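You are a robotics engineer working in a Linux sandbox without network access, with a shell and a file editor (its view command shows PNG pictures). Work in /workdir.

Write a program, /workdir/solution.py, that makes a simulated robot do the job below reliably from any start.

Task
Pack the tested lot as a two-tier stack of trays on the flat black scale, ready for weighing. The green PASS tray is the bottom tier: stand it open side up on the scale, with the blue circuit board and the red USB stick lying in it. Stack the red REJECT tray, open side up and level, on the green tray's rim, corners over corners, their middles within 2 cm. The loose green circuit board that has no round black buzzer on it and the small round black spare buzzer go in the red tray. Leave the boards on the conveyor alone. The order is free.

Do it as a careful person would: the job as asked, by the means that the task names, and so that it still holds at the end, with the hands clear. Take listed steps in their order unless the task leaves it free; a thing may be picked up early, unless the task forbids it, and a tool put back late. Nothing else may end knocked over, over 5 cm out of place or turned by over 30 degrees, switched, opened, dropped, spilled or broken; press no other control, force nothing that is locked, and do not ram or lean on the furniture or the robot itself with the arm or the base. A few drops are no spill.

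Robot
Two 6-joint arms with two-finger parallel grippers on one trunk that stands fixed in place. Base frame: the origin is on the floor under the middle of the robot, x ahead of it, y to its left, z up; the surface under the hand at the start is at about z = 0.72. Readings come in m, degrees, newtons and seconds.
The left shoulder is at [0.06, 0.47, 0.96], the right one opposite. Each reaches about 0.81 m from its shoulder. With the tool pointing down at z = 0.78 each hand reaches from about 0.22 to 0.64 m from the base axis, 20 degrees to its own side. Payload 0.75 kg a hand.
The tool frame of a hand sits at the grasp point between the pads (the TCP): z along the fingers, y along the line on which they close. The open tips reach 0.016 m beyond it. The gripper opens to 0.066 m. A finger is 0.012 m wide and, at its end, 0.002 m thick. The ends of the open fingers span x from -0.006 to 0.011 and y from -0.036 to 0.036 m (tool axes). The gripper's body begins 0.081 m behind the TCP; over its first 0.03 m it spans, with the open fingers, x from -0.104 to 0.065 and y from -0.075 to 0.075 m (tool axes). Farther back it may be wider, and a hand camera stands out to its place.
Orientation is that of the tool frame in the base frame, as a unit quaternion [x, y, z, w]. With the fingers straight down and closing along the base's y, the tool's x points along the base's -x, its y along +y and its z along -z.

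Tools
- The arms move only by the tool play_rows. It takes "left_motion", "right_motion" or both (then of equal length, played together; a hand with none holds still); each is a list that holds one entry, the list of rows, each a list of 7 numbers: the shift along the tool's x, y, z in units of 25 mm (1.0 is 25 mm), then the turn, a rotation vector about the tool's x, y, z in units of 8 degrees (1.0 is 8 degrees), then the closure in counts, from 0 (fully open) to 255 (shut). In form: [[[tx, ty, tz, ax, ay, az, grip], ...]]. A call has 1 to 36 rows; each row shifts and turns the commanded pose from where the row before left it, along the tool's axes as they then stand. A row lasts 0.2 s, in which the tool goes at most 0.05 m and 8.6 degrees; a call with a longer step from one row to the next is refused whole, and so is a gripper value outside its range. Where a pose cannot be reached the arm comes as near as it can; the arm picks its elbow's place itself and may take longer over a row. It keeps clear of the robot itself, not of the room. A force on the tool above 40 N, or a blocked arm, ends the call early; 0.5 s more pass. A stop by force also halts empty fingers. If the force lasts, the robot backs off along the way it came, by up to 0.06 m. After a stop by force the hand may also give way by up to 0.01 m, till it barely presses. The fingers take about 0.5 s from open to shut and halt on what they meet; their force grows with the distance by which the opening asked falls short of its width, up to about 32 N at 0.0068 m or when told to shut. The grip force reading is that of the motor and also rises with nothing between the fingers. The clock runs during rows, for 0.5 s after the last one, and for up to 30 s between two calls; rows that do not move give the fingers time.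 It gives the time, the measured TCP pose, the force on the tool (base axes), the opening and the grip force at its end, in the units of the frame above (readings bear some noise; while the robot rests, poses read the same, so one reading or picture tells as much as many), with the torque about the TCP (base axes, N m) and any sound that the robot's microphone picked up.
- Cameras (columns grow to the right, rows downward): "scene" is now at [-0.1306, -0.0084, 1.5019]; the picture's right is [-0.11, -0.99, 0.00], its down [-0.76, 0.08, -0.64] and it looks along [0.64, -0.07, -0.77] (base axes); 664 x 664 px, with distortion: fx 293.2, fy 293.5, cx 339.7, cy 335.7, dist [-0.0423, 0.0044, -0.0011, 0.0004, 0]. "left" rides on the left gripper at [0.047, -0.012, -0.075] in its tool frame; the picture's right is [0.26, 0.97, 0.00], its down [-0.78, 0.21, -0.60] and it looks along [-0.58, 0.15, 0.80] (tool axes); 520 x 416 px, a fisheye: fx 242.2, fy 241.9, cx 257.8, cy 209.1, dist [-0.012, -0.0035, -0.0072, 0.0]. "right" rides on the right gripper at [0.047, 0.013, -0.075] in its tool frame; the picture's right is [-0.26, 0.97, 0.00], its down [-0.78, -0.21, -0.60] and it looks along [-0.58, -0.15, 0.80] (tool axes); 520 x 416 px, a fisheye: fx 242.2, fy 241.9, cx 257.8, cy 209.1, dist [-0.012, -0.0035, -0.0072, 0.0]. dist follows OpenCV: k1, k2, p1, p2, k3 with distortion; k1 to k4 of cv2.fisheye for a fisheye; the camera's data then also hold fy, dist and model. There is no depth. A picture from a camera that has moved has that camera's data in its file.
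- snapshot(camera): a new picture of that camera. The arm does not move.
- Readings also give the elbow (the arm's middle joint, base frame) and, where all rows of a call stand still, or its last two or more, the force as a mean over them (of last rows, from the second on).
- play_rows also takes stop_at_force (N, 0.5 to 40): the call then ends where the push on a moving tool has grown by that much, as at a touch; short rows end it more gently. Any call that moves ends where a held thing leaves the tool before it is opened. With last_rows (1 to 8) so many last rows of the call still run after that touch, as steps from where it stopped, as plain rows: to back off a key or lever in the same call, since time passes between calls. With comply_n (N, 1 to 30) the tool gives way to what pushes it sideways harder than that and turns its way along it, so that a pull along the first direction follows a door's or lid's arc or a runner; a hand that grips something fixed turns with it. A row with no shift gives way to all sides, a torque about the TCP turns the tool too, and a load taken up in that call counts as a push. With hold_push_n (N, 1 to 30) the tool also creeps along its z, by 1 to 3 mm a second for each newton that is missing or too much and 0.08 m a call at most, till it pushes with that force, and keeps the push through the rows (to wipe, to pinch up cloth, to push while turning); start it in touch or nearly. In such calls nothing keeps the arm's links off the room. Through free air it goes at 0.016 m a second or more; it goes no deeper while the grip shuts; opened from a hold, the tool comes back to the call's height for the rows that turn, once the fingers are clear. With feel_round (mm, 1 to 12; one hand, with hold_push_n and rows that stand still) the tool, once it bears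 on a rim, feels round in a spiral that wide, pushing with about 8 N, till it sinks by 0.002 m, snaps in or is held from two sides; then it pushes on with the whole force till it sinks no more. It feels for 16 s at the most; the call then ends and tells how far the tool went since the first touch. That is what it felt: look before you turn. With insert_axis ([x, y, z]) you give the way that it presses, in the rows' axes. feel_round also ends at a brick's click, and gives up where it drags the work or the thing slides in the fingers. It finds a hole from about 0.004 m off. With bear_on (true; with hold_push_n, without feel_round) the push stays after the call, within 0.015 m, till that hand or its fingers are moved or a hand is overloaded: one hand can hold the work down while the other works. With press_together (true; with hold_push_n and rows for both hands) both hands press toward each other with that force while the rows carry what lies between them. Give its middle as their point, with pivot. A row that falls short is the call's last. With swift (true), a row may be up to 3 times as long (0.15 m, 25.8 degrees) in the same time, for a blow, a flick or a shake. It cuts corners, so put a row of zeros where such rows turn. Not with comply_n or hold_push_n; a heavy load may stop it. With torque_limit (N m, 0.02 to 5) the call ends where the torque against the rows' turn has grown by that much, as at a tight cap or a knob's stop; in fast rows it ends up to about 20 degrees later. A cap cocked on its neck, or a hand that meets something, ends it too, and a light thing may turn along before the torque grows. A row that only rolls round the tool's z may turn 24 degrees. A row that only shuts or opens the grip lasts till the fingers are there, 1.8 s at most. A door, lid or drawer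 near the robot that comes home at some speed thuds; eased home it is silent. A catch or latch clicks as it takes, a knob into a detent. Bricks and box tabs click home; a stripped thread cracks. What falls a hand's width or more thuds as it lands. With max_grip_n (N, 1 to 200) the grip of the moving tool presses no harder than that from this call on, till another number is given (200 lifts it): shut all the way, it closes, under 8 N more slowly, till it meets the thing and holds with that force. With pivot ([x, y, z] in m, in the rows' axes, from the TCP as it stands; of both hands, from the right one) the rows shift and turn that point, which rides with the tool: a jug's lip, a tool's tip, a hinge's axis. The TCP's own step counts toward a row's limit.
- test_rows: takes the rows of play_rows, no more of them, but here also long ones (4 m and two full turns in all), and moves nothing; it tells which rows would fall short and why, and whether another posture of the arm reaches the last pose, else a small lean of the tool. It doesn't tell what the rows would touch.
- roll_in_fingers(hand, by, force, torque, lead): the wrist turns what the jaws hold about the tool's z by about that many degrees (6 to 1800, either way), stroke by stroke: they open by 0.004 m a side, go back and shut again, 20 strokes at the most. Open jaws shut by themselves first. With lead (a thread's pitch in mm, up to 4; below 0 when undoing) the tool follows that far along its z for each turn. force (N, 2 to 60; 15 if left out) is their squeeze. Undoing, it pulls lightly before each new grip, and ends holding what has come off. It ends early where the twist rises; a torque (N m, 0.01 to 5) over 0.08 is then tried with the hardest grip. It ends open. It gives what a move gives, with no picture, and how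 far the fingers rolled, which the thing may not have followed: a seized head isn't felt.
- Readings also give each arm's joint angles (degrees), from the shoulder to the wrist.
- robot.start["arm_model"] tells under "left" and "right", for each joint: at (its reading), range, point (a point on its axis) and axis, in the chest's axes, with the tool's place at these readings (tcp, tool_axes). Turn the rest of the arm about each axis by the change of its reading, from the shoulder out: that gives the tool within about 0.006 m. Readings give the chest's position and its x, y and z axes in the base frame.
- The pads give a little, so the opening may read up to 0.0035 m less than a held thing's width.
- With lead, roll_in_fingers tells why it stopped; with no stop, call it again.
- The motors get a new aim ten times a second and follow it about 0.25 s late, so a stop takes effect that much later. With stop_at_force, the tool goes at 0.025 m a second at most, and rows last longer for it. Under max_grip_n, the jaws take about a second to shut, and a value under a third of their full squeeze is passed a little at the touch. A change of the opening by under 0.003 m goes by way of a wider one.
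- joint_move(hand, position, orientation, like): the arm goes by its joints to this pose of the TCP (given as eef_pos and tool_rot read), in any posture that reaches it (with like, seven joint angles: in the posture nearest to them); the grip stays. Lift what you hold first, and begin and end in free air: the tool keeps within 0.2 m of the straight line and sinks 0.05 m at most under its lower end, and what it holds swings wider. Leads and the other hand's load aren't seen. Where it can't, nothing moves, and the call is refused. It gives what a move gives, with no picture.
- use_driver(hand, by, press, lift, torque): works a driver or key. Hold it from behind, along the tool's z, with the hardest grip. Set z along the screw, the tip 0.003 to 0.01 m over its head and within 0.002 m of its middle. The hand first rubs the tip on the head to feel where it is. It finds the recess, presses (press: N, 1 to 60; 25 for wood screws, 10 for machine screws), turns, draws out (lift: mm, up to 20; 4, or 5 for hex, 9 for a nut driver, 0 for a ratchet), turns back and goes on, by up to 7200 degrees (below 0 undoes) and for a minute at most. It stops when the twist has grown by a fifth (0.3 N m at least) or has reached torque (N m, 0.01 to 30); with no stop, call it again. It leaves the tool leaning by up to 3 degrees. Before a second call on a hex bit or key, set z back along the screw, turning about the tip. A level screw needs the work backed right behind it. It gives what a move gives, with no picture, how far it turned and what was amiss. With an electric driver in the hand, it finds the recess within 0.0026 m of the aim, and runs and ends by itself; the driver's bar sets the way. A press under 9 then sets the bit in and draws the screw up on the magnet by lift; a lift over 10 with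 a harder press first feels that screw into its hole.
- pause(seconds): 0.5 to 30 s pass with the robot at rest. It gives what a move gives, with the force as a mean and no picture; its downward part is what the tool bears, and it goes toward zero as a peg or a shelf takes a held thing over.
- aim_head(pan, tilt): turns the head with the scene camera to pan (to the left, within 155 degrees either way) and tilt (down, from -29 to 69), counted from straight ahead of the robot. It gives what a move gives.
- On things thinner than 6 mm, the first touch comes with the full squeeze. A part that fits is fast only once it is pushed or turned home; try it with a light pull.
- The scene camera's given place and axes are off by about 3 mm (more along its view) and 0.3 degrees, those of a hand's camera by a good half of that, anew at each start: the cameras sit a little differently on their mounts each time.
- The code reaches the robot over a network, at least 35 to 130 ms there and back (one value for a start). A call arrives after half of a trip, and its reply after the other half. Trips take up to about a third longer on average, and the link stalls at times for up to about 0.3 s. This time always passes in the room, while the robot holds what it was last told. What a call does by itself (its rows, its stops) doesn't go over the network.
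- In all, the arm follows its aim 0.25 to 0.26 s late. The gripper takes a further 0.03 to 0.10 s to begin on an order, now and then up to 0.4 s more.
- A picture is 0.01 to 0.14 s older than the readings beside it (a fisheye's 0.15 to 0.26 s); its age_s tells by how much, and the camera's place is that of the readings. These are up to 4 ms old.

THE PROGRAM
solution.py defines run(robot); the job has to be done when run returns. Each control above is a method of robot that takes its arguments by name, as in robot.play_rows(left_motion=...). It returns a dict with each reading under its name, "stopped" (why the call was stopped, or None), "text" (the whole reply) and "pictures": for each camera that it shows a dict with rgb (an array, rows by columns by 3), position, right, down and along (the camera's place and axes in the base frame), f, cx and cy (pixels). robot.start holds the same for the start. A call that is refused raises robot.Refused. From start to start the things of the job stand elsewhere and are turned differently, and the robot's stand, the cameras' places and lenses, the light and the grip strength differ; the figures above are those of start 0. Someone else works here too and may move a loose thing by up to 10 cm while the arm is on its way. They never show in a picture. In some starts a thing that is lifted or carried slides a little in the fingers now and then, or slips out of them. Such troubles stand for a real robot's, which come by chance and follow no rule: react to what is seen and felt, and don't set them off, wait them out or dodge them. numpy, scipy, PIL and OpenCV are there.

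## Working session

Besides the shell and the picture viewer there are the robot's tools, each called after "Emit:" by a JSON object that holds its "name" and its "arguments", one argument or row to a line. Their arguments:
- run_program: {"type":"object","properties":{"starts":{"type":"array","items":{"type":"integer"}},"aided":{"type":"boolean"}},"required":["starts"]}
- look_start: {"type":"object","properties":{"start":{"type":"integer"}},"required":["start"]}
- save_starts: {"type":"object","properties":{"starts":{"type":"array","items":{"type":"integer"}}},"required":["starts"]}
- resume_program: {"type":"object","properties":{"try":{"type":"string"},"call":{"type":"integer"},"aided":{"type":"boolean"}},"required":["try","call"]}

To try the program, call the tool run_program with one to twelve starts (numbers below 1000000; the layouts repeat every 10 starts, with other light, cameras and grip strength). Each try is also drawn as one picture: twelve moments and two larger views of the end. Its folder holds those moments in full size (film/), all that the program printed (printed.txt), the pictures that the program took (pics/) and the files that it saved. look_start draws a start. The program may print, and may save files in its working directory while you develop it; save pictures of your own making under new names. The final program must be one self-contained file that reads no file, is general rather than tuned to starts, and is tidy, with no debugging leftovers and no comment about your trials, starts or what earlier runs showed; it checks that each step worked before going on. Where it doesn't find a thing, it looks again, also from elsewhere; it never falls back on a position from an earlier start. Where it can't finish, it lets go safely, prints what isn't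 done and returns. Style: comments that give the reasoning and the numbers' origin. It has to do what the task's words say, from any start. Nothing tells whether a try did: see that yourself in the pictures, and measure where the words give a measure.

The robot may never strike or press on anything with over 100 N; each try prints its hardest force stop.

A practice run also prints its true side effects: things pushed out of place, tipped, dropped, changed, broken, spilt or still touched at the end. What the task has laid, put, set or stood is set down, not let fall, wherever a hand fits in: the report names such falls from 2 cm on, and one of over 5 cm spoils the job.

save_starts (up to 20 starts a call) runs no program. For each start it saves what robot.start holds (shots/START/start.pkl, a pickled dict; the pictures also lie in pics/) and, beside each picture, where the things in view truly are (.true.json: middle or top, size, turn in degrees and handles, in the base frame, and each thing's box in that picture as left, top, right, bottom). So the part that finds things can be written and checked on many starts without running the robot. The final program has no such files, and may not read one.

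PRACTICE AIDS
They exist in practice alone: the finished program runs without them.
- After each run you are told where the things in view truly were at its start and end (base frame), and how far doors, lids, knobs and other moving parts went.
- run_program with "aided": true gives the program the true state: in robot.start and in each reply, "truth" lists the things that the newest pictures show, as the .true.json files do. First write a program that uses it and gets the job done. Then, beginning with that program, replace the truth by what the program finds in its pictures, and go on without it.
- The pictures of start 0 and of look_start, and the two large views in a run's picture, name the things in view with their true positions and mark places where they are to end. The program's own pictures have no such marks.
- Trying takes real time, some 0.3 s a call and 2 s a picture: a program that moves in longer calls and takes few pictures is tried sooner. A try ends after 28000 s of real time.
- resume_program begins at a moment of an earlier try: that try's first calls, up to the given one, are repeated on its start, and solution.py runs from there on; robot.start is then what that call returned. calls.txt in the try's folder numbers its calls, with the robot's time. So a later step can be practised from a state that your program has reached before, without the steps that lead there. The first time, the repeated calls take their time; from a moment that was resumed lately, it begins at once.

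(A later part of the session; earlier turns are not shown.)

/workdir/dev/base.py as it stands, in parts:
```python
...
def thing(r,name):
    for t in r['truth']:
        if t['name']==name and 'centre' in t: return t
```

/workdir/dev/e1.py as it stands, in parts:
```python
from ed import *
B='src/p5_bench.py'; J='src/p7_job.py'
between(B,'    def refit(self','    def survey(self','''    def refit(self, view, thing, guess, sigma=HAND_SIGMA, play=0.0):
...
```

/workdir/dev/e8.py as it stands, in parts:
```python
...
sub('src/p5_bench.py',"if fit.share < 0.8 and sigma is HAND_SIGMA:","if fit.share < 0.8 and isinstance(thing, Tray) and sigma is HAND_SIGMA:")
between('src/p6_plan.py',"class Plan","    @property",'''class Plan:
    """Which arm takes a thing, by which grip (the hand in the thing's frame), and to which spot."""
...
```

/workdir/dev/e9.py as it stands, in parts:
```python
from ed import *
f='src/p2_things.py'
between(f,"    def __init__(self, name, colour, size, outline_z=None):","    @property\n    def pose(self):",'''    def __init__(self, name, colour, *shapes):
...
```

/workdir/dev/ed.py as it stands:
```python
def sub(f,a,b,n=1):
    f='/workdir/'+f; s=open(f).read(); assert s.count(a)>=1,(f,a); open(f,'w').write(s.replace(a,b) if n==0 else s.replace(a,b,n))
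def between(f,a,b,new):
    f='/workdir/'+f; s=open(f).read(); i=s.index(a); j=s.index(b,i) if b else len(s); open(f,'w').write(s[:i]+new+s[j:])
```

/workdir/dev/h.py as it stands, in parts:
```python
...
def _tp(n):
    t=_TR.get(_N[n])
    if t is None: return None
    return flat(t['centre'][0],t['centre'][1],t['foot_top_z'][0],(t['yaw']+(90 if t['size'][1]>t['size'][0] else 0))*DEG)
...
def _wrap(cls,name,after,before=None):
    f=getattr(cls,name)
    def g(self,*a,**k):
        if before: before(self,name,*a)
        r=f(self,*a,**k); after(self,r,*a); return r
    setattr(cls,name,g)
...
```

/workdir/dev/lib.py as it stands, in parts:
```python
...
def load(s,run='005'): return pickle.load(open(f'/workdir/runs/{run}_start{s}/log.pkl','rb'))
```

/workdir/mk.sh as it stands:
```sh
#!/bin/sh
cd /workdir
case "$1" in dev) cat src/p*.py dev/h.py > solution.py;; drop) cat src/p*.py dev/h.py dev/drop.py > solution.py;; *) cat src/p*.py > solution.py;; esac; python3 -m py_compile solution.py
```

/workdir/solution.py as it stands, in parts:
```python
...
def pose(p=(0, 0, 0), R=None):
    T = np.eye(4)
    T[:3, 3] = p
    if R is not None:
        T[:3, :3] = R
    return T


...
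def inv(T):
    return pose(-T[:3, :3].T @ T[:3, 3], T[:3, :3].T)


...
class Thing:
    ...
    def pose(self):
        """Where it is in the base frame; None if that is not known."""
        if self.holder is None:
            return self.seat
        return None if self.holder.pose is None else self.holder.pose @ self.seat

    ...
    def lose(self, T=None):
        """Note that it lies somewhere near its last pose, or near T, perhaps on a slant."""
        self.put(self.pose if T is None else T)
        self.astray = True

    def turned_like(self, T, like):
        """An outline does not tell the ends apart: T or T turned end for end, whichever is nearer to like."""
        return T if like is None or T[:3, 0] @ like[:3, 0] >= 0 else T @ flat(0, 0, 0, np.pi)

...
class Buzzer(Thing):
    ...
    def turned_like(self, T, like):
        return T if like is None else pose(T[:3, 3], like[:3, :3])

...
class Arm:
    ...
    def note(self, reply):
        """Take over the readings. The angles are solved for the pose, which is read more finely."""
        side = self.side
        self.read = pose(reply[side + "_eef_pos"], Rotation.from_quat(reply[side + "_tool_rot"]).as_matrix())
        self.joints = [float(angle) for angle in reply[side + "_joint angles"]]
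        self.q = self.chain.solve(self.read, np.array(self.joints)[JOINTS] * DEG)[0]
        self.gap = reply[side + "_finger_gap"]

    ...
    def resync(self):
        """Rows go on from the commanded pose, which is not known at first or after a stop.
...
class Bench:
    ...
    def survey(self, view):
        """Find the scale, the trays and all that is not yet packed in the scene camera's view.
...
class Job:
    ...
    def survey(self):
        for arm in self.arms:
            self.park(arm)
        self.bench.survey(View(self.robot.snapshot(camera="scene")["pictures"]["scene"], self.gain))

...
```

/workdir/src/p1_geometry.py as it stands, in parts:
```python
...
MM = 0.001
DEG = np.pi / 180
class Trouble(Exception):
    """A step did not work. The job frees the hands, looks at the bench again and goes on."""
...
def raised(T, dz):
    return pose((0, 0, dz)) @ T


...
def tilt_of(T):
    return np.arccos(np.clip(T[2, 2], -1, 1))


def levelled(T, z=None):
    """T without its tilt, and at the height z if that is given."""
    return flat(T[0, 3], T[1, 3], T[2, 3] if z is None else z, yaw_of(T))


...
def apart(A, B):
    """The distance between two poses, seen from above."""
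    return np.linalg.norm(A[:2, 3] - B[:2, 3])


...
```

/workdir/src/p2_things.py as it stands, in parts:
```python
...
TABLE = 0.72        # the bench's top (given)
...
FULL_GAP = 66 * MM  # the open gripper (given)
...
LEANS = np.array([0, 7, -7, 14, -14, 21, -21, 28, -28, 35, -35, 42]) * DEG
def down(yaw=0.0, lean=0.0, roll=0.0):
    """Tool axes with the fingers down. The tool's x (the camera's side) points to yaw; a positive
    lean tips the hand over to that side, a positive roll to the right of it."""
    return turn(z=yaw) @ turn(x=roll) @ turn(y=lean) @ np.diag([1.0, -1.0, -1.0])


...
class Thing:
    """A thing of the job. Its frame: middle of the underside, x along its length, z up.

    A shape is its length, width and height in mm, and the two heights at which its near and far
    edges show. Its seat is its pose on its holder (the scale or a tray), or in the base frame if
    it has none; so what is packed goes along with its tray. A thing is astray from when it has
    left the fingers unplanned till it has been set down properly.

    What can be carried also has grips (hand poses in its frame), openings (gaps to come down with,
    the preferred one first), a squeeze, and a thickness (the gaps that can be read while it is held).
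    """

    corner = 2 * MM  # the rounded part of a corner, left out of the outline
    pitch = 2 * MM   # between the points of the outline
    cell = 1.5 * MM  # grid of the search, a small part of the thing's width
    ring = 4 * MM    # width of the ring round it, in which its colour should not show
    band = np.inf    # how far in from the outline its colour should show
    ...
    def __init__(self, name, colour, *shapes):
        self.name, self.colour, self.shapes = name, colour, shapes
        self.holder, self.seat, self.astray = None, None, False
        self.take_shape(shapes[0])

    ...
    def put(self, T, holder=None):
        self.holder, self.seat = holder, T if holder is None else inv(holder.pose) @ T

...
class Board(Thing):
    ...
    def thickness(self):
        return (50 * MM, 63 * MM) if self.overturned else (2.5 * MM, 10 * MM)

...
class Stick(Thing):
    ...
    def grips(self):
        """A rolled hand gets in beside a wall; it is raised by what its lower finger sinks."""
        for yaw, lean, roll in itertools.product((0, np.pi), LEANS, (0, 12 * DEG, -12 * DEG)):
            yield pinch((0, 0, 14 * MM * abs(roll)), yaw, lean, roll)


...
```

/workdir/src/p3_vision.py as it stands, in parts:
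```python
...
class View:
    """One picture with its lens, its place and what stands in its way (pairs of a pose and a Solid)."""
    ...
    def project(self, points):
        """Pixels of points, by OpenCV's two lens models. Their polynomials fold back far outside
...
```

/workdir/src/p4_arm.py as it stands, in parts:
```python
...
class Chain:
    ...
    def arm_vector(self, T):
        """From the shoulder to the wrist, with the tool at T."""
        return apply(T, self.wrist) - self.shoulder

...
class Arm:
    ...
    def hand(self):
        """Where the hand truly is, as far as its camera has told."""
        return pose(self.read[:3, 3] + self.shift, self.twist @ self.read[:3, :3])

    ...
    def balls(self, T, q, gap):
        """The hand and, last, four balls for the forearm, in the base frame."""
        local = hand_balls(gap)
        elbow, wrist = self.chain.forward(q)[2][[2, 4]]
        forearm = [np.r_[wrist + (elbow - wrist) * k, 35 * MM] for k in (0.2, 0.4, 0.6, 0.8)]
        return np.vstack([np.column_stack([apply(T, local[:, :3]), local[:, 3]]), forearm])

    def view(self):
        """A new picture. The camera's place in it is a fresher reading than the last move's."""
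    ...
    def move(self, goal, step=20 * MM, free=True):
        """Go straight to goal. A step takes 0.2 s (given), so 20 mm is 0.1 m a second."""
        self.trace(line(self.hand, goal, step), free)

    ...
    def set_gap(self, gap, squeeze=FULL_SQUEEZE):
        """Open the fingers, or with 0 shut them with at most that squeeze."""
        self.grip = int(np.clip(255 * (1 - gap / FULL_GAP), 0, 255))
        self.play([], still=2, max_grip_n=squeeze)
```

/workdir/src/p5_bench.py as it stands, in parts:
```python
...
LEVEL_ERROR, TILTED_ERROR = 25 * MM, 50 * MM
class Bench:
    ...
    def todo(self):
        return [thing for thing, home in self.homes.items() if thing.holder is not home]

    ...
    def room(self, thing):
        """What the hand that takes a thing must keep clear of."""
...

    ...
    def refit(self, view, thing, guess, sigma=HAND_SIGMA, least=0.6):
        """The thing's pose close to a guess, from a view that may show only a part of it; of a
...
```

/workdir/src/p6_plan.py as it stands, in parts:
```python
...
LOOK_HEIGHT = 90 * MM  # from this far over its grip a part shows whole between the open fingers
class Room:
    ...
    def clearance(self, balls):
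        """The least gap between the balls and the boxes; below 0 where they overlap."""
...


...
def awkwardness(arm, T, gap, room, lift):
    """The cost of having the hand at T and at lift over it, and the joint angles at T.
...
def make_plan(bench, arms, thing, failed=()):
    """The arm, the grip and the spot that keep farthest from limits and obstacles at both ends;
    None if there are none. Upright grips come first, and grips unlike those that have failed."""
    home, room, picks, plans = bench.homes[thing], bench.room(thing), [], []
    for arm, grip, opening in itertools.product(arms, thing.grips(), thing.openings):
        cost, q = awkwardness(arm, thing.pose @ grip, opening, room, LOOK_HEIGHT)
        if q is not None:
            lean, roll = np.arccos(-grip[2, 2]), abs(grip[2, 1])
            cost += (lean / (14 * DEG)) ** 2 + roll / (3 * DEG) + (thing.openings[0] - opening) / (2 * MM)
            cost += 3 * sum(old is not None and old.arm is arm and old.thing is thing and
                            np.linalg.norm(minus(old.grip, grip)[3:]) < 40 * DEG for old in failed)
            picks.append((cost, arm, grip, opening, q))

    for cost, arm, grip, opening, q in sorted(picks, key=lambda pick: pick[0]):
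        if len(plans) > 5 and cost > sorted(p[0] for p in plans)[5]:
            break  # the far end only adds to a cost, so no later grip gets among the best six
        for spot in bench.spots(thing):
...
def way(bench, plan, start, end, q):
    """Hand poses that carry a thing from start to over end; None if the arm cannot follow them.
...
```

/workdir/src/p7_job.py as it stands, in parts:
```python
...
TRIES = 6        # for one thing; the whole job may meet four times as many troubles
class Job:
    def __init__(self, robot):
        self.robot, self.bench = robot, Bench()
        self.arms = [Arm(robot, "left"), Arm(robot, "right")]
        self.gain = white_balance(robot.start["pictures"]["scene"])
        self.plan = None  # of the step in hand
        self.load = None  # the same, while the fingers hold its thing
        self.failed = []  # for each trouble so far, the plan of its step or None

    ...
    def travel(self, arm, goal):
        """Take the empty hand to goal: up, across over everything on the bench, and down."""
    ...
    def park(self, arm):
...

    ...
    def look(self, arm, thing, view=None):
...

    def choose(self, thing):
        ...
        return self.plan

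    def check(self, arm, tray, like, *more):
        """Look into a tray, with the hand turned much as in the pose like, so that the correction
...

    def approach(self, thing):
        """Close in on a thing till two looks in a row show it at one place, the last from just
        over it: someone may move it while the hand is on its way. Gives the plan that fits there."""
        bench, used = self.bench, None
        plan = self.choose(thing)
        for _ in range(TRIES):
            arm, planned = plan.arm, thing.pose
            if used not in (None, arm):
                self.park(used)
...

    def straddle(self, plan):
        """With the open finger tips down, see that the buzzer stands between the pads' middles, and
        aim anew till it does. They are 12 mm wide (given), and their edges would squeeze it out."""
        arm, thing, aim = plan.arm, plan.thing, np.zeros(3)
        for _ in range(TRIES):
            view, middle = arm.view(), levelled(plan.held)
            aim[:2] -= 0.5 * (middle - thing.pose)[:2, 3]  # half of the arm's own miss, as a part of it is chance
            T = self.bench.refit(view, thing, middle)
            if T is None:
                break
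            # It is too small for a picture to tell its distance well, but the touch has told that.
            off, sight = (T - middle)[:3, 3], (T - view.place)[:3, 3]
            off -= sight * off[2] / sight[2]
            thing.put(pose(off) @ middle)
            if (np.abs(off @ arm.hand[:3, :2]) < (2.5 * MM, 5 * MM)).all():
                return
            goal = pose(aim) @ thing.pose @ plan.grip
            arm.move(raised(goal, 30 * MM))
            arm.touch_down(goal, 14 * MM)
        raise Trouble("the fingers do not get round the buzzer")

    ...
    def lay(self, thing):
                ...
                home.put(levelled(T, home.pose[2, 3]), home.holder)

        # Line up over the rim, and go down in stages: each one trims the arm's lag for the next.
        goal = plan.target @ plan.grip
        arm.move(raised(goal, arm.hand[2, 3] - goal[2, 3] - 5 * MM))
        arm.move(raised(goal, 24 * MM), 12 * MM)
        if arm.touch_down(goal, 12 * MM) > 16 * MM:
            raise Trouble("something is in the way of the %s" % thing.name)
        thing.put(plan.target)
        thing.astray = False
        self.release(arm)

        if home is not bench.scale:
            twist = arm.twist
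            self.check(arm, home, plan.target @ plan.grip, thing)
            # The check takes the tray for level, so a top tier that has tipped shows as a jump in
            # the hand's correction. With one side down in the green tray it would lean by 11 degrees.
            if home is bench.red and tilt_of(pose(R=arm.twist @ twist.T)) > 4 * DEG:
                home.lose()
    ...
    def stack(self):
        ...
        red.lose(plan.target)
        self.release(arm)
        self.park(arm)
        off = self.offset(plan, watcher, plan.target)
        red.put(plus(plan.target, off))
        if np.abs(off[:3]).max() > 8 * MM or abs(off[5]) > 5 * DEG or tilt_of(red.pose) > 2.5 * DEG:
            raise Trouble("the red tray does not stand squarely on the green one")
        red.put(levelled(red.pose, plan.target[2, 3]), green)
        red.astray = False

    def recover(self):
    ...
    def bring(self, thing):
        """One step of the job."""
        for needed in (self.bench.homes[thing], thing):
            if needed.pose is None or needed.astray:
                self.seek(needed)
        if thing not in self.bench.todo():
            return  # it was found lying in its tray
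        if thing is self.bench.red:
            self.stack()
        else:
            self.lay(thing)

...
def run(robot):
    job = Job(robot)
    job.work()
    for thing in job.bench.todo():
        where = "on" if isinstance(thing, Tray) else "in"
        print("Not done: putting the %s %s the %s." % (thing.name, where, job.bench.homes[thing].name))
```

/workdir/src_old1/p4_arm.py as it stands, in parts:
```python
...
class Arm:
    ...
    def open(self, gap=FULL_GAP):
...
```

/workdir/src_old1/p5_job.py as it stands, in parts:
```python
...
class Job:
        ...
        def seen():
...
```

```bash
cd /workdir && cp -r src src_old12 && cd dev && python3 - <<'EOF'
from ed import *
J='src/p7_job.py'
between(J,'    def approach(self, thing):','    def straddle(self, plan):','''    def leeway(self, plan, height):
        """The room that the hand has at a height over its grip, with the fingers wide open."""
        T = raised(plan.thing.pose @ plan.grip, height)
        return self.bench.room(plan.thing).clearance(plan.arm.balls(T, plan.arm.q, FULL_GAP)[:-4])

    def cramped(self, plan):
        """Whether a part lies beside something tall, like the conveyor's front plate or the stack,
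        which a wide open finger could come down on or behind."""
        return plan.thing in self.bench.parts and self.leeway(plan, LOOK_HEIGHT) < LEVEL_ERROR

    def stoop(self, plan):
        """Go as low over the grip as the fingers can, best wide open, for a last look: the lower,
        the less an error in the hand's tilt matters."""
        arm, goal = plan.arm, plan.thing.pose @ plan.grip
        heights = [z * MM for z in (35, 50, 70) if self.leeway(plan, z * MM) > 6 * MM]
        if self.cramped(plan) or not heights:
            arm.set_gap(plan.opening)
            arm.move(raised(goal, arm.hand[2, 3] - goal[2, 3] - 5 * MM))  # lined up, it goes straight down
            arm.move(raised(goal, 45 * MM), 12 * MM)
        else:
            arm.move(raised(goal, heights[0]))

    def approach(self, thing):
        """Close in on a thing till two looks in a row show it at one place, the last from just
        over it: someone may move it while the hand is on its way. Gives the plan that fits there."""
        bench, used = self.bench, None
        plan = self.choose(thing)
        for _ in range(TRIES):
            arm, planned = plan.arm, thing.pose
            if used not in (None, arm):
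                self.park(used)
            if isinstance(thing, Tray):
                self.check(arm, thing, thing.pose @ plan.grip)
            else:
                if used is not arm:
                    self.check(arm, plan.home, plan.target @ plan.grip)
                height = 125 * MM if self.cramped(plan) else LOOK_HEIGHT  # 30 mm over that plate
                self.travel(arm, raised(thing.pose @ plan.grip, height))
                self.look(arm, thing)
            used = arm
            goal = thing.pose @ plan.grip
            # A plan seeks 15 mm of room, so it holds for a thing that lies that far from where it was thought.
            if (apart(thing.pose, planned) > 15 * MM or plan.opening not in thing.openings
                    or awkwardness(arm, goal, plan.opening, bench.room(thing), LOOK_HEIGHT)[1] is None
                    or not way(bench, plan, thing.pose, plan.target, None)):
                plan = self.choose(thing)
                continue
            if isinstance(thing, Tray):
                self.travel(arm, raised(goal, 70 * MM))
            self.stoop(plan)
            T = bench.refit(arm.view(), thing, thing.pose)
            if T is not None and apart(T, thing.pose) < 14 * MM:
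                thing.put(T if tilt_of(thing.pose) > 1 * DEG else levelled(T))
                return plan
        raise Trouble("the %s does not lie still" % thing.name)

''')
EOF
cat c1.py | head -40; nproc
```

```text
# offline: plans from the true layouts
from lib import *
import time
NAMES={'kitchen scale':'scale','pass tray':'green','reject tray':'red','circuit board':'blue','circuit board without a buzzer':'board','usb stick':'stick','spare buzzer':'buzzer'}
class R: pass
OFF={0:(0,0),1:(0,0),2:(-.05,-.05),3:(-.05,-.05),4:(0,0),5:(-.05,0),6:(0,0),7:(-.05,-.05),8:(-.05,-.05),9:(0,0)}
def make(i):
    r=R(); r.start=pickle.load(open(f'/workdir/shots/{i}/start.pkl','rb')); j=Job(r); LOG,_=load(20+i%10)
    for n,a in NAMES.items(): getattr(j.bench,a).put(true_pose(LOG[1]['truth'][n]))
    j.bench.rear=pose((.05+OFF[i%10][0],.05+OFF[i%10][1],0))
    return j
if __name__=='__main__':
  for i in range(10):
    j=make(i); b=j.bench; out=''; t0=time.time()
    for t,h in b.homes.items():
        try: p=make_plan(b,j.arms,t)
        finally: pass
        a=p.arm; q0=a.angles(t.pose@p.grip); q1=a.angles(h.pose@p.spot@p.grip); lean=np.arcsin(-p.grip[2,0])/DEG
        out+='| %s%s c%.0f l%.0f r%.0f>%.0f '%(t.name[0]+t.name.split()[-1][0],a.side[0],p.cost,lean,q0[5]/DEG,q1[5]/DEG)
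        if t is b.red:
            w=j.arms[a is j.arms[0]]; P=j.post(p,w)
            out+='w%s eye%s'%((((p.target@p.grip)-h.pose)[:2,3]*1000).round(),(((P@w.mount)-h.pose)[:2,3]*1000).round())
        t.put(h.pose@p.spot,h)
    print(i,out,'%.1fs'%(time.time()-t0))
2
```

```bash
cd /workdir/dev && python3 - <<'EOF'
from ed import *
J='src/p7_job.py'; T='src/p2_things.py'
sub(T,'''        self.holder, self.seat, self.astray = None, None, False
''','''        self.holder, self.seat, self.astray, self.fallen = None, None, False, False
''')
sub(T,'''    it has none; so what is packed goes along with its tray. A thing is astray from when it has
    left the fingers unplanned till it has been set down properly.
''','''    it has none; so what is packed goes along with its tray. A thing is astray from when it has
    left the fingers unplanned till it is known to lie well again. If it slipped out of them, it
    also counts as fallen till a hand has set it down.
''')
sub(J,'''        thing.put(plan.target)
        thing.astray = False
''','''        thing.put(plan.target)
        thing.astray = thing.fallen = False
''')
sub(J,'''        red.astray = False
''','''        red.astray = red.fallen = False
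''')
sub(J,'''            self.load = None
        for arm in self.arms:''','''            thing.fallen, self.load = arm.gap <= thing.thickness[0], None
        for arm in self.arms:''')
sub(J,'''        if thing not in self.bench.todo():
            return  # it was found lying in its tray
''','''        # A part that was found in its tray stays there, unless it fell in: it is to be set down.
        if thing not in self.bench.todo() and not thing.fallen:
            return
''')
between(J,'    for thing in job.bench.todo():\n        where',None,'''    for thing, home in job.bench.homes.items():
        if thing.holder is not home or thing.fallen:
            where = "on" if isinstance(thing, Tray) else "in"
            print("Not done: setting the %s down %s the %s." % (thing.name, where, home.name))
''')
EOF
cd .. && ./mk.sh dev
```

```text
(no output)
```

Emit:
{"name": "run_program", "arguments": {
  "starts": [74111,74222],
  "aided": true
}}

```text
start 74111: the program ran to its end; ended at 395 s after 223 calls; force stops 0; side effects: none; picture: runs/056_start74111/film.png
truly, at the start (base frame, m): pass tray middle [0.354, 0.275, 0.737], turned -91.0 degrees; kitchen scale pan top [0.428, 0.056, 0.738], turned -90.0 degrees; circuit board middle [0.486, 0.192, 0.727], turned 86.0 degrees; pass tray top [0.354, 0.275, 0.723], turned -91.0 degrees; usb stick middle [0.46, -0.325, 0.724], turned -70.0 degrees; reject tray middle [0.35, -0.175, 0.737], turned -90.0 degrees; circuit board without a buzzer middle [0.341, 0.479, 0.726], turned 156.0 degrees; reject tray top [0.35, -0.175, 0.723], turned -90.0 degrees; spare buzzer middle [0.465, -0.251, 0.725], turned -47.0 degrees; kitchen scale tare button middle [0.324, 0.001, 0.739],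 slid to -0.0 (shut 0.0, open 0.002); black stop button middle [0.6, 0.33, 0.779], slid to -0.0 (shut 0.0, open 0.005); green start button middle [0.6, 0.39, 0.779], slid to -0.0 (shut 0.0, open 0.005); kitchen scale middle [0.41, 0.056, 0.729], turned -90.0 degrees; station selector middle [0.6, 0.455, 0.784], turned to 60.0 degrees (shut 0.0, open 120.0); red emergency stop middle [0.695, 0.335, 0.799], slid to 0.0 (shut 0.0, open 0.008); number five board carrier middle [0.63, 0.106, 0.733], turned 0.0 degrees
truly, at the end (base frame, m): pass tray middle [0.422, 0.052, 0.755], turned -92.0 degrees; kitchen scale pan top [0.428, 0.056, 0.738], turned -90.0 degrees; pass tray top [0.422, 0.052, 0.741], turned -92.0 degrees; reject tray middle [0.422, 0.052, 0.79], turned -91.0 degrees; circuit board without a buzzer middle [0.426, 0.066, 0.783], turned 180.0 degrees; reject tray top [0.422, 0.052, 0.776], turned -91.0 degrees; spare buzzer middle [0.411, 0.01, 0.782], turned -19.0 degrees; station selector middle [0.6, 0.455, 0.784], turned to 60.0 degrees (shut 0.0, open 120.0); green start button middle [0.6, 0.39, 0.779], slid to -0.0 (shut 0.0, open 0.005); speed dial middle [0.6, 0.525, 0.784], turned to 60.0 degrees (shut 0.0, open 120.0); black stop button middle [0.6, 0.33, 0.779], slid to -0.0 (shut 0.0, open 0.005); direction switch middle [0.6, 0.595, 0.784], turned to 90.0 degrees (shut 0.0, open 90.0); red emergency stop middle [0.695, 0.335, 0.799], slid to 0.0 (shut 0.0, open 0.008)
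truly, parts that move: kitchen scale tare button slides from 0 (shut) to 2 (open) mm: -0 at the start, -0 to -0 on the way, -0 at the end; black stop button slides from 0 (shut) to 5 (open) mm: -0 at the start, -0 to -0 on the way, -0 at the end; green start button slides from 0 (shut) to 5 (open) mm: -0 at the start, -0 to -0 on the way, -0 at the end; station selector turns from 0 (shut) to 120 (open) degrees: 60 at the start, 60 to 60 on the way, 60 at the end; red emergency stop slides from 0 (shut) to 8 (open) mm: 0 at the start, 0 to 0 on the way, 0 at the end; speed dial turns from 0 (shut) to 120 (open) degrees: 60 at the start, 60 to 60 on the way, 60 at the end; direction switch turns from 0 (shut) to 90 (open) degrees: 90 at the start, 90 to 90 on the way, 90 at the end; main switch turns from 0 (shut) to 90 (open) degrees: 90 at the start, 90 to 90 on the way, 90 at the end

start 74222: the program ran to its end; ended at 413 s after 247 calls; force stops 0; side effects: none; picture: runs/056_start74222/film.png
truly, at the start (base frame, m): pass tray middle [0.294, 0.134, 0.737], turned -89.0 degrees; kitchen scale pan top [0.378, -0.082, 0.738], turned -90.0 degrees; circuit board middle [0.457, 0.101, 0.727], turned 148.0 degrees; pass tray top [0.294, 0.134, 0.723], turned -89.0 degrees; usb stick middle [0.575, -0.283, 0.724], turned -105.0 degrees; reject tray middle [0.365, -0.406, 0.737], turned -90.0 degrees; circuit board without a buzzer middle [0.407, 0.346, 0.726], turned -90.0 degrees; reject tray top [0.365, -0.406, 0.723], turned -90.0 degrees; spare buzzer middle [0.565, -0.17, 0.725], turned -38.0 degrees; kitchen scale tare button middle [0.274, -0.137, 0.739], slid to -0.0 (shut 0.0, open 0.002); kitchen scale middle [0.36, -0.082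, 0.729], turned -90.0 degrees; right switch lead middle [0.724, -0.283, 0.853]; right cylinder cable middle [0.732, -0.241, 0.851]; number five board carrier middle [0.58, -0.032, 0.733], turned 0.0 degrees; black stop button middle [0.55, 0.28, 0.779], slid to -0.0 (shut 0.0, open 0.005); right fibre loop middle [0.74, -0.34, 0.829]
truly, at the end (base frame, m): pass tray middle [0.373, -0.079, 0.755], turned -90.0 degrees; kitchen scale pan top [0.378, -0.082, 0.738], turned -90.0 degrees; pass tray top [0.373, -0.079, 0.741], turned -90.0 degrees; reject tray middle [0.373, -0.078, 0.79], turned 89.0 degrees; circuit board without a buzzer middle [0.375, -0.063, 0.783], turned -1.0 degrees; reject tray top [0.373, -0.078, 0.776], turned 89.0 degrees; spare buzzer middle [0.36, -0.119, 0.782], turned 51.0 degrees; station selector middle [0.55, 0.405, 0.784], turned to 60.0 degrees (shut 0.0, open 120.0); speed dial middle [0.55, 0.475, 0.784], turned to 60.0 degrees (shut 0.0, open 120.0); kitchen scale tare button middle [0.274, -0.137, 0.739], slid to -0.0 (shut 0.0, open 0.002); direction switch middle [0.55, 0.545, 0.784], turned to 90.0 degrees (shut 0.0, open 90.0); green start button middle [0.55, 0.34, 0.779], slid to -0.0 (shut 0.0, open 0.005); black stop button middle [0.55, 0.28, 0.779], slid to -0.0 (shut 0.0, open 0.005); kitchen scale middle [0.36, -0.082, 0.729], turned -90.0 degrees; red emergency stop middle [0.645, 0.285, 0.799], slid to 0.0 (shut 0.0, open 0.008); blue spot switch middle [0.645, 0.615, 0.784], turned to 90.0 degrees (shut 0.0, open 90.0)
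truly, parts that move: kitchen scale tare button slides from 0 (shut) to 2 (open) mm: -0 at the start, -0 to -0 on the way, -0 at the end; black stop button slides from 0 (shut) to 5 (open) mm: -0 at the start, -0 to -0 on the way, -0 at the end; speed dial turns from 0 (shut) to 120 (open) degrees: 60 at the start, 60 to 60 on the way, 60 at the end; station selector turns from 0 (shut) to 120 (open) degrees: 60 at the start, 60 to 60 on the way, 60 at the end; direction switch turns from 0 (shut) to 90 (open) degrees: 90 at the start, 90 to 90 on the way, 90 at the end; green start button slides from 0 (shut) to 5 (open) mm: -0 at the start, -0 to -0 on the way, -0 at the end; main switch turns from 0 (shut) to 90 (open) degrees: 90 at the start, 90 to 90 on the way, 90 at the end; red emergency stop slides from 0 (shut) to 8 (open) mm: 0 at the start, 0 to 0 on the way, 0 at the end
```

```bash
cd /workdir && grep -n "USB\|usb\|TROUBLE\|TRUE MOVE\|END" runs/056_start74222/log.txt | grep -v survey | cut -c1-190 | head -24; grep -A12 "TRUE MOVE usb" runs/056_start74222/log.txt | grep touch | head -2 | cut -c1-200; cat dev/r1.py | head -40
```

```text
10:[35] PLAN USB stick right lean -14 [-6.8  0.  16.3] spot [-44.  12.]
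12:[40] see right USB stick True  0.99 1.00 [2.8 3. ] err [ 9.6  5.8 -0.9  0.3  0. ]
13:[42]   refit USB stick 0.85 51 [-0.9 -2.  -1.6  0.2  0.1  0. ] err [ 8.7  3.7 -2.4  0.4  0.2]
15:[52] picked USB stick gap 16.9
16:[54]   refit USB stick 0.71 22 [-0.9 -0.4  2.6  0.2  0.1 -0.3] err [ 1.1  1.  -1.3 -0.2  0.5]
20:[69] see right USB stick True  0.99 1.00 [3.  2.9] err [-0.7  0.1 -2.2  0.5  0. ]
21:[69] LAID USB stick green tray seat [-44.1  13.3   3.   89.3   0. ] true [43. -7.  4. 89.] tilt 0
25:[74] see left USB stick True  0.99 1.00 [2.9 2.9] err [-0.6 -0.2 -1.4  0.8  0. ]
37:[109] see left USB stick True  0.99 1.00 [2.9 2.8] err [ 3.7  0.5 -0.9  1.3  0. ]
46:[125] see left USB stick True  0.99 1.00 [3.  2.8] err [0.  1.  2.2 0.5 0. ]
86:[207] TRUE MOVE circuit board without a buzzer [-69.  30.   0.] tilt 0
104:[247] END cpu 28 t 413.2 | buzzer [-41.2  12.3   4.  -38. ] tilt 0 | green tray [ 13.   3.  18. -90.] tilt 0 | USB stick [45. -8.  4. 89.] tilt 0 | blue board [-19.  -1.   4.  -1.] tilt 
# map: where can a fallen buzzer be taken from, with the stack built?
from c1 import *
import sys
def built(i):
    j=make(i); b=j.bench
    for t in (b.green,b.stick,b.blue,b.red):
        p=make_plan(b,j.arms,t); t.put(p.target,b.homes[t])
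    b.board.put(None)
    return j
def why(j,T):
    b=j.bench; t=b.buzzer; t.put(T); room=b.room(t); n=collections.Counter()
    for arm in j.arms:
        for g in t.grips():
            P=T@g; q=arm.angles(P)
            if q is None: n[arm.side,'reach']+=1; continue
            if arm.chain.angles(arm.as_read(raised(P,LOOK_HEIGHT)),q) is None: n[arm.side,'high']+=1; continue
            c,q=awkwardness(arm,P,22*MM,room,LOOK_HEIGHT)
            n[arm.side,'clear' if q is None else 'ok']+=1
    return dict(n)
if __name__=='__main__':
    j=built(1); b=j.bench
    for x,y in ((.579,.025),(.584,.032),(.59,.03),(.57,.02)):
        print(x,y,why(j,flat(x,y,TABLE)),make_plan(b,j.arms,b.buzzer) is not None)
    print(b.red.pose[:3,3])
```

Emit:
{"name": "save_starts", "arguments": {
  "starts": [74111,74222]
}}

```text
shots/74111: start.pkl, pics/000_scene.true.json, pics/000_right.true.json, pics/000_left.true.json
shots/74222: start.pkl, pics/000_scene.true.json, pics/000_right.true.json, pics/000_left.true.json
```

```bash
cd /workdir && cat > dev/resume.py <<'EOF'


# ======== dev: take over in the middle of an earlier try ========
_run2=run
class _Res:
    def __init__(s,r):
        s.r=r; s.Refused=r.Refused; s.start=pickle.load(open('/workdir/shots/%d/start.pkl'%_START,'rb'))
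    def __getattr__(s,k): return getattr(s.r,k)
_work=Job.work
def _rwork(self):
    r=self.robot.pause(seconds=0.5)
    for a in self.arms: a.note(r)
    if _PACKED or _FALLEN:
        for a in self.arms: a.resync()
        self.survey(); b=self.bench
        for n in _PACKED:
            t=getattr(b,n); h=b.homes[t]; t.put(h.pose@inv(h.turned_like(_tp(h.name),h.pose))@_tp(t.name),h)
        for n in _FALLEN:
            t=getattr(b,n); t.lose(_tp(t.name)); t.fallen=True
    _work(self)
Job.work=_rwork
def run(robot): _run2(_Res(robot))
EOF
cat > mkres.sh <<'EOF'
#!/bin/sh
# ./mkres.sh START "packed..." "fallen..."
cd /workdir; (cat src/p*.py dev/h.py dev/resume.py; echo "_START=$1; _PACKED='$2'.split(); _FALLEN='$3'.split()") > solution.py; python3 -m py_compile solution.py
EOF
chmod +x mkres.sh; ./mkres.sh 74222 "" ""
```

```text
(no output)
```

Emit:
{"name": "resume_program", "arguments": {
  "try": "055_start74222",
  "call": 46,
  "aided": true
}}

```text
start 74222: the program ran to its end; ended at 488 s after 225 calls; force stops 1, the hardest at 40 N; side effects: none; picture: runs/058_start74222/film.png
truly, at the start (base frame, m): pass tray middle [0.294, 0.134, 0.737], turned -89.0 degrees; kitchen scale pan top [0.378, -0.082, 0.738], turned -90.0 degrees; circuit board middle [0.457, 0.101, 0.727], turned 148.0 degrees; pass tray top [0.294, 0.134, 0.723], turned -89.0 degrees; usb stick middle [0.575, -0.283, 0.724], turned -105.0 degrees; reject tray middle [0.365, -0.406, 0.737], turned -90.0 degrees; circuit board without a buzzer middle [0.407, 0.346, 0.726], turned -90.0 degrees; reject tray top [0.365, -0.406, 0.723], turned -90.0 degrees; spare buzzer middle [0.565, -0.17, 0.725], turned -38.0 degrees; kitchen scale tare button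 middle [0.274, -0.137, 0.739], slid to -0.0 (shut 0.0, open 0.002); kitchen scale middle [0.36, -0.082, 0.729], turned -90.0 degrees; right switch lead middle [0.724, -0.283, 0.853]; right cylinder cable middle [0.732, -0.241, 0.851]; number five board carrier middle [0.58, -0.032, 0.733], turned 0.0 degrees; black stop button middle [0.55, 0.28, 0.779], slid to -0.0 (shut 0.0, open 0.005); right fibre loop middle [0.74, -0.34, 0.829]
truly, at the end (base frame, m): pass tray middle [0.374, -0.08, 0.755], turned -90.0 degrees; kitchen scale pan top [0.378, -0.082, 0.738], turned -90.0 degrees; pass tray top [0.374, -0.08, 0.741], turned -90.0 degrees; reject tray middle [0.375, -0.08, 0.79], turned 90.0 degrees; circuit board without a buzzer middle [0.374, -0.06, 0.783], turned 180.0 degrees; reject tray top [0.375, -0.08, 0.776], turned 90.0 degrees; spare buzzer middle [0.388, -0.12, 0.782], turned -98.0 degrees; station selector middle [0.55, 0.405, 0.784], turned to 60.0 degrees (shut 0.0, open 120.0); speed dial middle [0.55, 0.475, 0.784], turned to 60.0 degrees (shut 0.0, open 120.0); kitchen scale tare button middle [0.274, -0.137, 0.739], slid to -0.0 (shut 0.0, open 0.002); direction switch middle [0.55, 0.545, 0.784], turned to 90.0 degrees (shut 0.0, open 90.0); green start button middle [0.55, 0.34, 0.779], slid to -0.0 (shut 0.0, open 0.005); black stop button middle [0.55, 0.28, 0.779], slid to -0.0 (shut 0.0, open 0.005); kitchen scale middle [0.36, -0.082, 0.729], turned -90.0 degrees; red emergency stop middle [0.645, 0.285, 0.799], slid to 0.0 (shut 0.0, open 0.008); blue spot switch middle [0.645, 0.615, 0.784], turned to 90.0 degrees (shut 0.0, open 90.0)
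truly, parts that move: kitchen scale tare button slides from 0 (shut) to 2 (open) mm: -0 at the start, -0 to -0 on the way, -0 at the end; black stop button slides from 0 (shut) to 5 (open) mm: -0 at the start, -0 to -0 on the way, -0 at the end; speed dial turns from 0 (shut) to 120 (open) degrees: 60 at the start, 60 to 60 on the way, 60 at the end; station selector turns from 0 (shut) to 120 (open) degrees: 60 at the start, 60 to 60 on the way, 60 at the end; direction switch turns from 0 (shut) to 90 (open) degrees: 90 at the start, 90 to 90 on the way, 90 at the end; green start button slides from 0 (shut) to 5 (open) mm: -0 at the start, -0 to -0 on the way, -0 at the end; main switch turns from 0 (shut) to 90 (open) degrees: 90 at the start, 90 to 90 on the way, 90 at the end; red emergency stop slides from 0 (shut) to 8 (open) mm: 0 at the start, 0 to 0 on the way, 0 at the end
Trying again, as a move was stopped in row 3 (right hand): the force on the tool passed its limit at 40 N (the readings are from after the stop); the commanded pose is now the measured one.
```

```bash
cd /workdir; sed -n 1,26p runs/058_start74222/log.txt | cut -c1-200; ls runs/058_start74222/pics | grep png | head -30 | tr '\n' ' '
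```

```text
[6] survey [5. 1.] scale[2 2 0 0] green tray*[5 1 0 1] red tray[ 3  0  0 -1] blue board[-5  3  0  0] green board[-1 -4  0  1] USB stick[6 8 0 0] buzzer[  4   1   0 -52]
[6] PLAN USB stick right lean 14 [-1.   3.4 20.3] spot [-44. -12.]
[8] see right green tray True  0.93 1.00 [0.6 0.6] err [ 5.4  1.4 -0.   0.5  0. ] shift [ 7.2 -0.3  0.8] [-0.9  0.3  1.2]
[11] see right USB stick True  0.99 1.00 [2.6 2.8] err [10.7  8.  -3.   0.4  0. ]
[15]   refit USB stick 1.00 60 [-0.1  1.  -0.5  2.3 -0.3  0.2] err [10.6  9.  -3.5  0.5  2.3]
[19] STOPPED stopped in row 3 (right hand): the force on the tool passed its limit at 40 N (the readings are from after the stop); the commanded pose is now the measured one
[19] TROUBLE a move was stopped in row 3 (right hand): the force on the tool passed its limit at 40 N (the readings are from after the stop); the commanded pose is now the measured one
[23] survey [5. 1.] scale[2 2 0 0] green tray*[5 1 0 0] red tray[ 3 -1  0 -1] blue board[-5  3  0 -1] green board[-1 -4  0  1] USB stick[ 8  8  0 -1] buzzer[  4   1   0 -52]
[23] PLAN USB stick right lean -7 [-4.9  3.2 18.8] spot [-44.  12.]
[26] see right green tray True  0.91 1.00 [0.5 0.6] err [ 5.5  1.4 -0.   0.4  0. ] shift [ 7.  -1.1  0.3] [-1.1 -0.   1. ]
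[30] see right USB stick True  0.97 1.00 [2.9 2.9] err [ 8.8  5.9 -0.7  0.6  0. ]
[34]   refit USB stick 0.94 48 [-0.8  0.1  0.2 -1.1  0.4 -0.7] err [ 8.   6.  -0.6 -0.1  1.2]
[43] touch right over 2.0 hand-goal [ 0.4  0.1  2.2 -0.3 -0.3 -0. ] deficits [ 0.  -0.9 -0.3 -2.  -1.4  0.6  3. ]
[44] picked USB stick gap 17.5
[48]   refit USB stick 0.87 27 [ 1.  -0.5  2.7 -0.9  2.3 -0.3] err [12.5  1.7  2.3  0.   2.6]
[48]   refit green tray 1.00 54 [-0.2 -0.2 -1.1  0.1 -0.2  0. ] err [ 5.3  1.2 -1.1  0.5  0.2]
[57] touch right over 2.4 hand-goal [ 0.2  0.5  2.5  0.1 -0.1  0.2] deficits [ 1.3 -1.6 -1.4 -1.4  0.5  2.9]
[62] see right green tray True  0.90 1.00 [0.5 0.6] err [ 5.3  0.2 -0.   0.5  0. ] shift [ 6.1 -2.5  0.5] [-1.1  0.   1.1]
[62] see right USB stick True  0.96 1.00 [3.  2.9] err [11.8 -0.9 -1.7  0.5  0. ]
[62] LAID USB stick green tray seat [-45.1  12.9   3.  -90.    0. ] true [ 44. -19.   4. -90.] tilt 0
[65] survey [5. 1.] scale[2 2 0 0] green tray*[6 1 0 1] red tray[ 3 -1  0 -1] blue board[-5  3  0 -1] green board[-1 -4  0  1] buzzer[  4   1   0 -52]
[65] PLAN blue board left lean 14 [10.3 24.1 22.7] spot [20.  0.]
[67] see left green tray True  0.92 1.00 [0.4 0.6] err [ 6.   1.2 -0.   0.6  0. ] shift [ 9.6  6.8 -0.4] [ 2.6 -0.7 -1.3]
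[67] see left USB stick True  0.97 1.00 [2.9 2.8] err [12.7 -0.3 -1.2  0.8  0. ]
[70] see left blue board True  0.59 0.88 [1.4 1.3] err [12.3  5.5 -1.7  1.9  0. ]
[70] PLAN blue board left lean 14 [10.3 24.1 22.7] spot [19.7  0. ]
066_scene.png 069_right.png 073_right.png 078_right.png 088_scene.png 092_right.png 097_right.png 102_right.png 119_right.png 134_right.png 138_scene.png 140_left.png 144_left.png 148_left.png 150_left.png 162_left.png 179_left.png 181_scene.png 184_right.png 190_right.png 196_left.png 200_left.png 202_left.png 204_left.png 213_left.png 220_left.png 222_scene.png 224_right.png 227_right.png 229_right.png 
```

```bash
cd /workdir/dev && cat > w1.py <<'EOF'
from lib import *
d='/workdir/runs/058_start74222/'
C=pickle.load(open(d+'cases.pkl','rb'))['cases']
fs=sorted(glob.glob(d+'pics/*.png'))
class R: pass
r=R(); r.start=pickle.load(open('/workdir/shots/74222/start.pkl','rb')); j=Job(r); arm=j.arms[1]
ims=[];seen=set()
for c in C:
    if c['thing']=='USB stick' and c['call'] in (11,15,30,34) and c['call'] not in seen:
        seen.add(c['call']); im=cv2.imread(fs[c['n']-1]); v=View(dict(c['lens'],rgb=im[...,::-1]),place=c['place'])
        e={11:(10.7,8,-3),15:(10.6,9,-3.5),30:(8.8,5.9,-.7),34:(8,6,-.6)}[c['call']]
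        im=cv2.resize(im,None,fx=1.4,fy=1.4,interpolation=cv2.INTER_CUBIC)
        for z,col in ((0,(0,255,255)),(.095,(0,0,255)),(.11,(0,255,0))):
            P=np.array([(0.65,y,TABLE+z) for y in np.arange(-.36,-.1,.006)])+np.array(e)*MM
            for p in v.project(P):
                if np.isfinite(p).all() and abs(p).max()<1e3: cv2.circle(im,tuple(np.int32((p+.5)*1.4)),1,col,-1)
        ims.append(im)
        H=c['place']@inv(arm.mount); print(c['call'],'len',np.linalg.norm(arm.chain.arm_vector(H)),'axes',H[:3,:3].T.round(2).tolist())
cv2.imwrite('/workdir/v/a.png',np.vstack([np.hstack(ims[:2]),np.hstack(ims[2:])]))
EOF
python3 w1.py
```

```text
11 len 0.5542983960264557 axes [[-0.11, -0.97, -0.24], [-0.97, 0.16, -0.2], [0.24, 0.21, -0.95]]
15 len 0.5534092962237459 axes [[-0.11, -0.97, -0.24], [-0.96, 0.16, -0.21], [0.24, 0.21, -0.95]]
30 len 0.5687847170488561 axes [[0.14, 0.98, 0.12], [0.96, -0.17, 0.21], [0.23, 0.09, -0.97]]
34 len 0.5600677880337195 axes [[0.12, 0.99, 0.12], [0.97, -0.14, 0.2], [0.22, 0.09, -0.97]]
```

View /workdir/v/a.png

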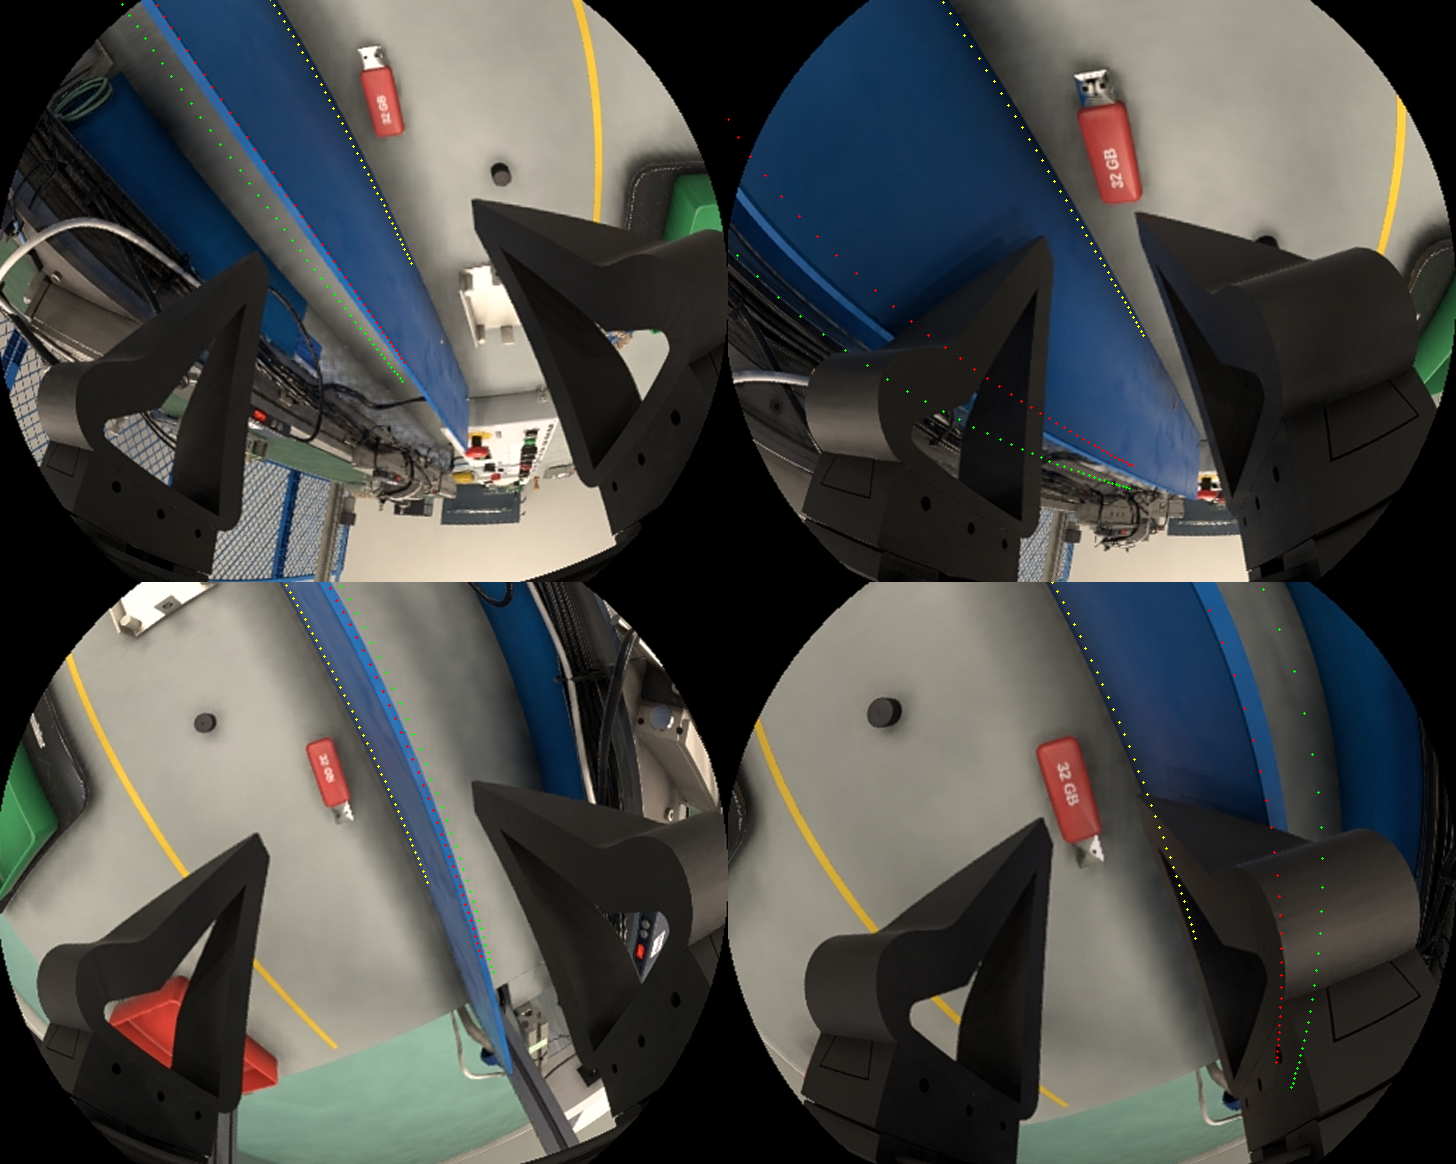

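```bash
cd /workdir/dev && python3 - <<'EOF'
from ed import *
sub('src/p2_things.py','''        """A rolled hand gets in beside a wall; it is raised by what its lower finger sinks."""
        for yaw, lean, roll in itertools.product((0, np.pi), LEANS, (0, 12 * DEG, -12 * DEG)):
''','''        """A rolled hand gets in beside a wall; it is raised by what its lower finger sinks. Beyond
        17 degrees its upper finger would pass over the stick's 9 mm."""
        for yaw, lean, roll in itertools.product((0, np.pi), LEANS, np.array([0, 12, -12, 17, -17]) * DEG):
''')
sub('src/p6_plan.py','''(lean / (14 * DEG)) ** 2 + roll / (3 * DEG) +''','''(lean / (14 * DEG)) ** 2 + (roll / (6 * DEG)) ** 2 +''')
sub('dev/resume.py','''def run(robot): _run2''','''class _Done(Exception): pass
def _until(j,r,t):
    if t.name==_UNTIL: raise _Done()
_wrap(Job,'lay',_until)
def run(robot): _run2''')
sub('mkres.sh','''_FALLEN='$3'.split()"''','''_FALLEN='$3'.split(); _UNTIL='$4'"''')
EOF
cd .. && ./mkres.sh 74111 "stick" "blue" ""
```

```text
(no output)
```

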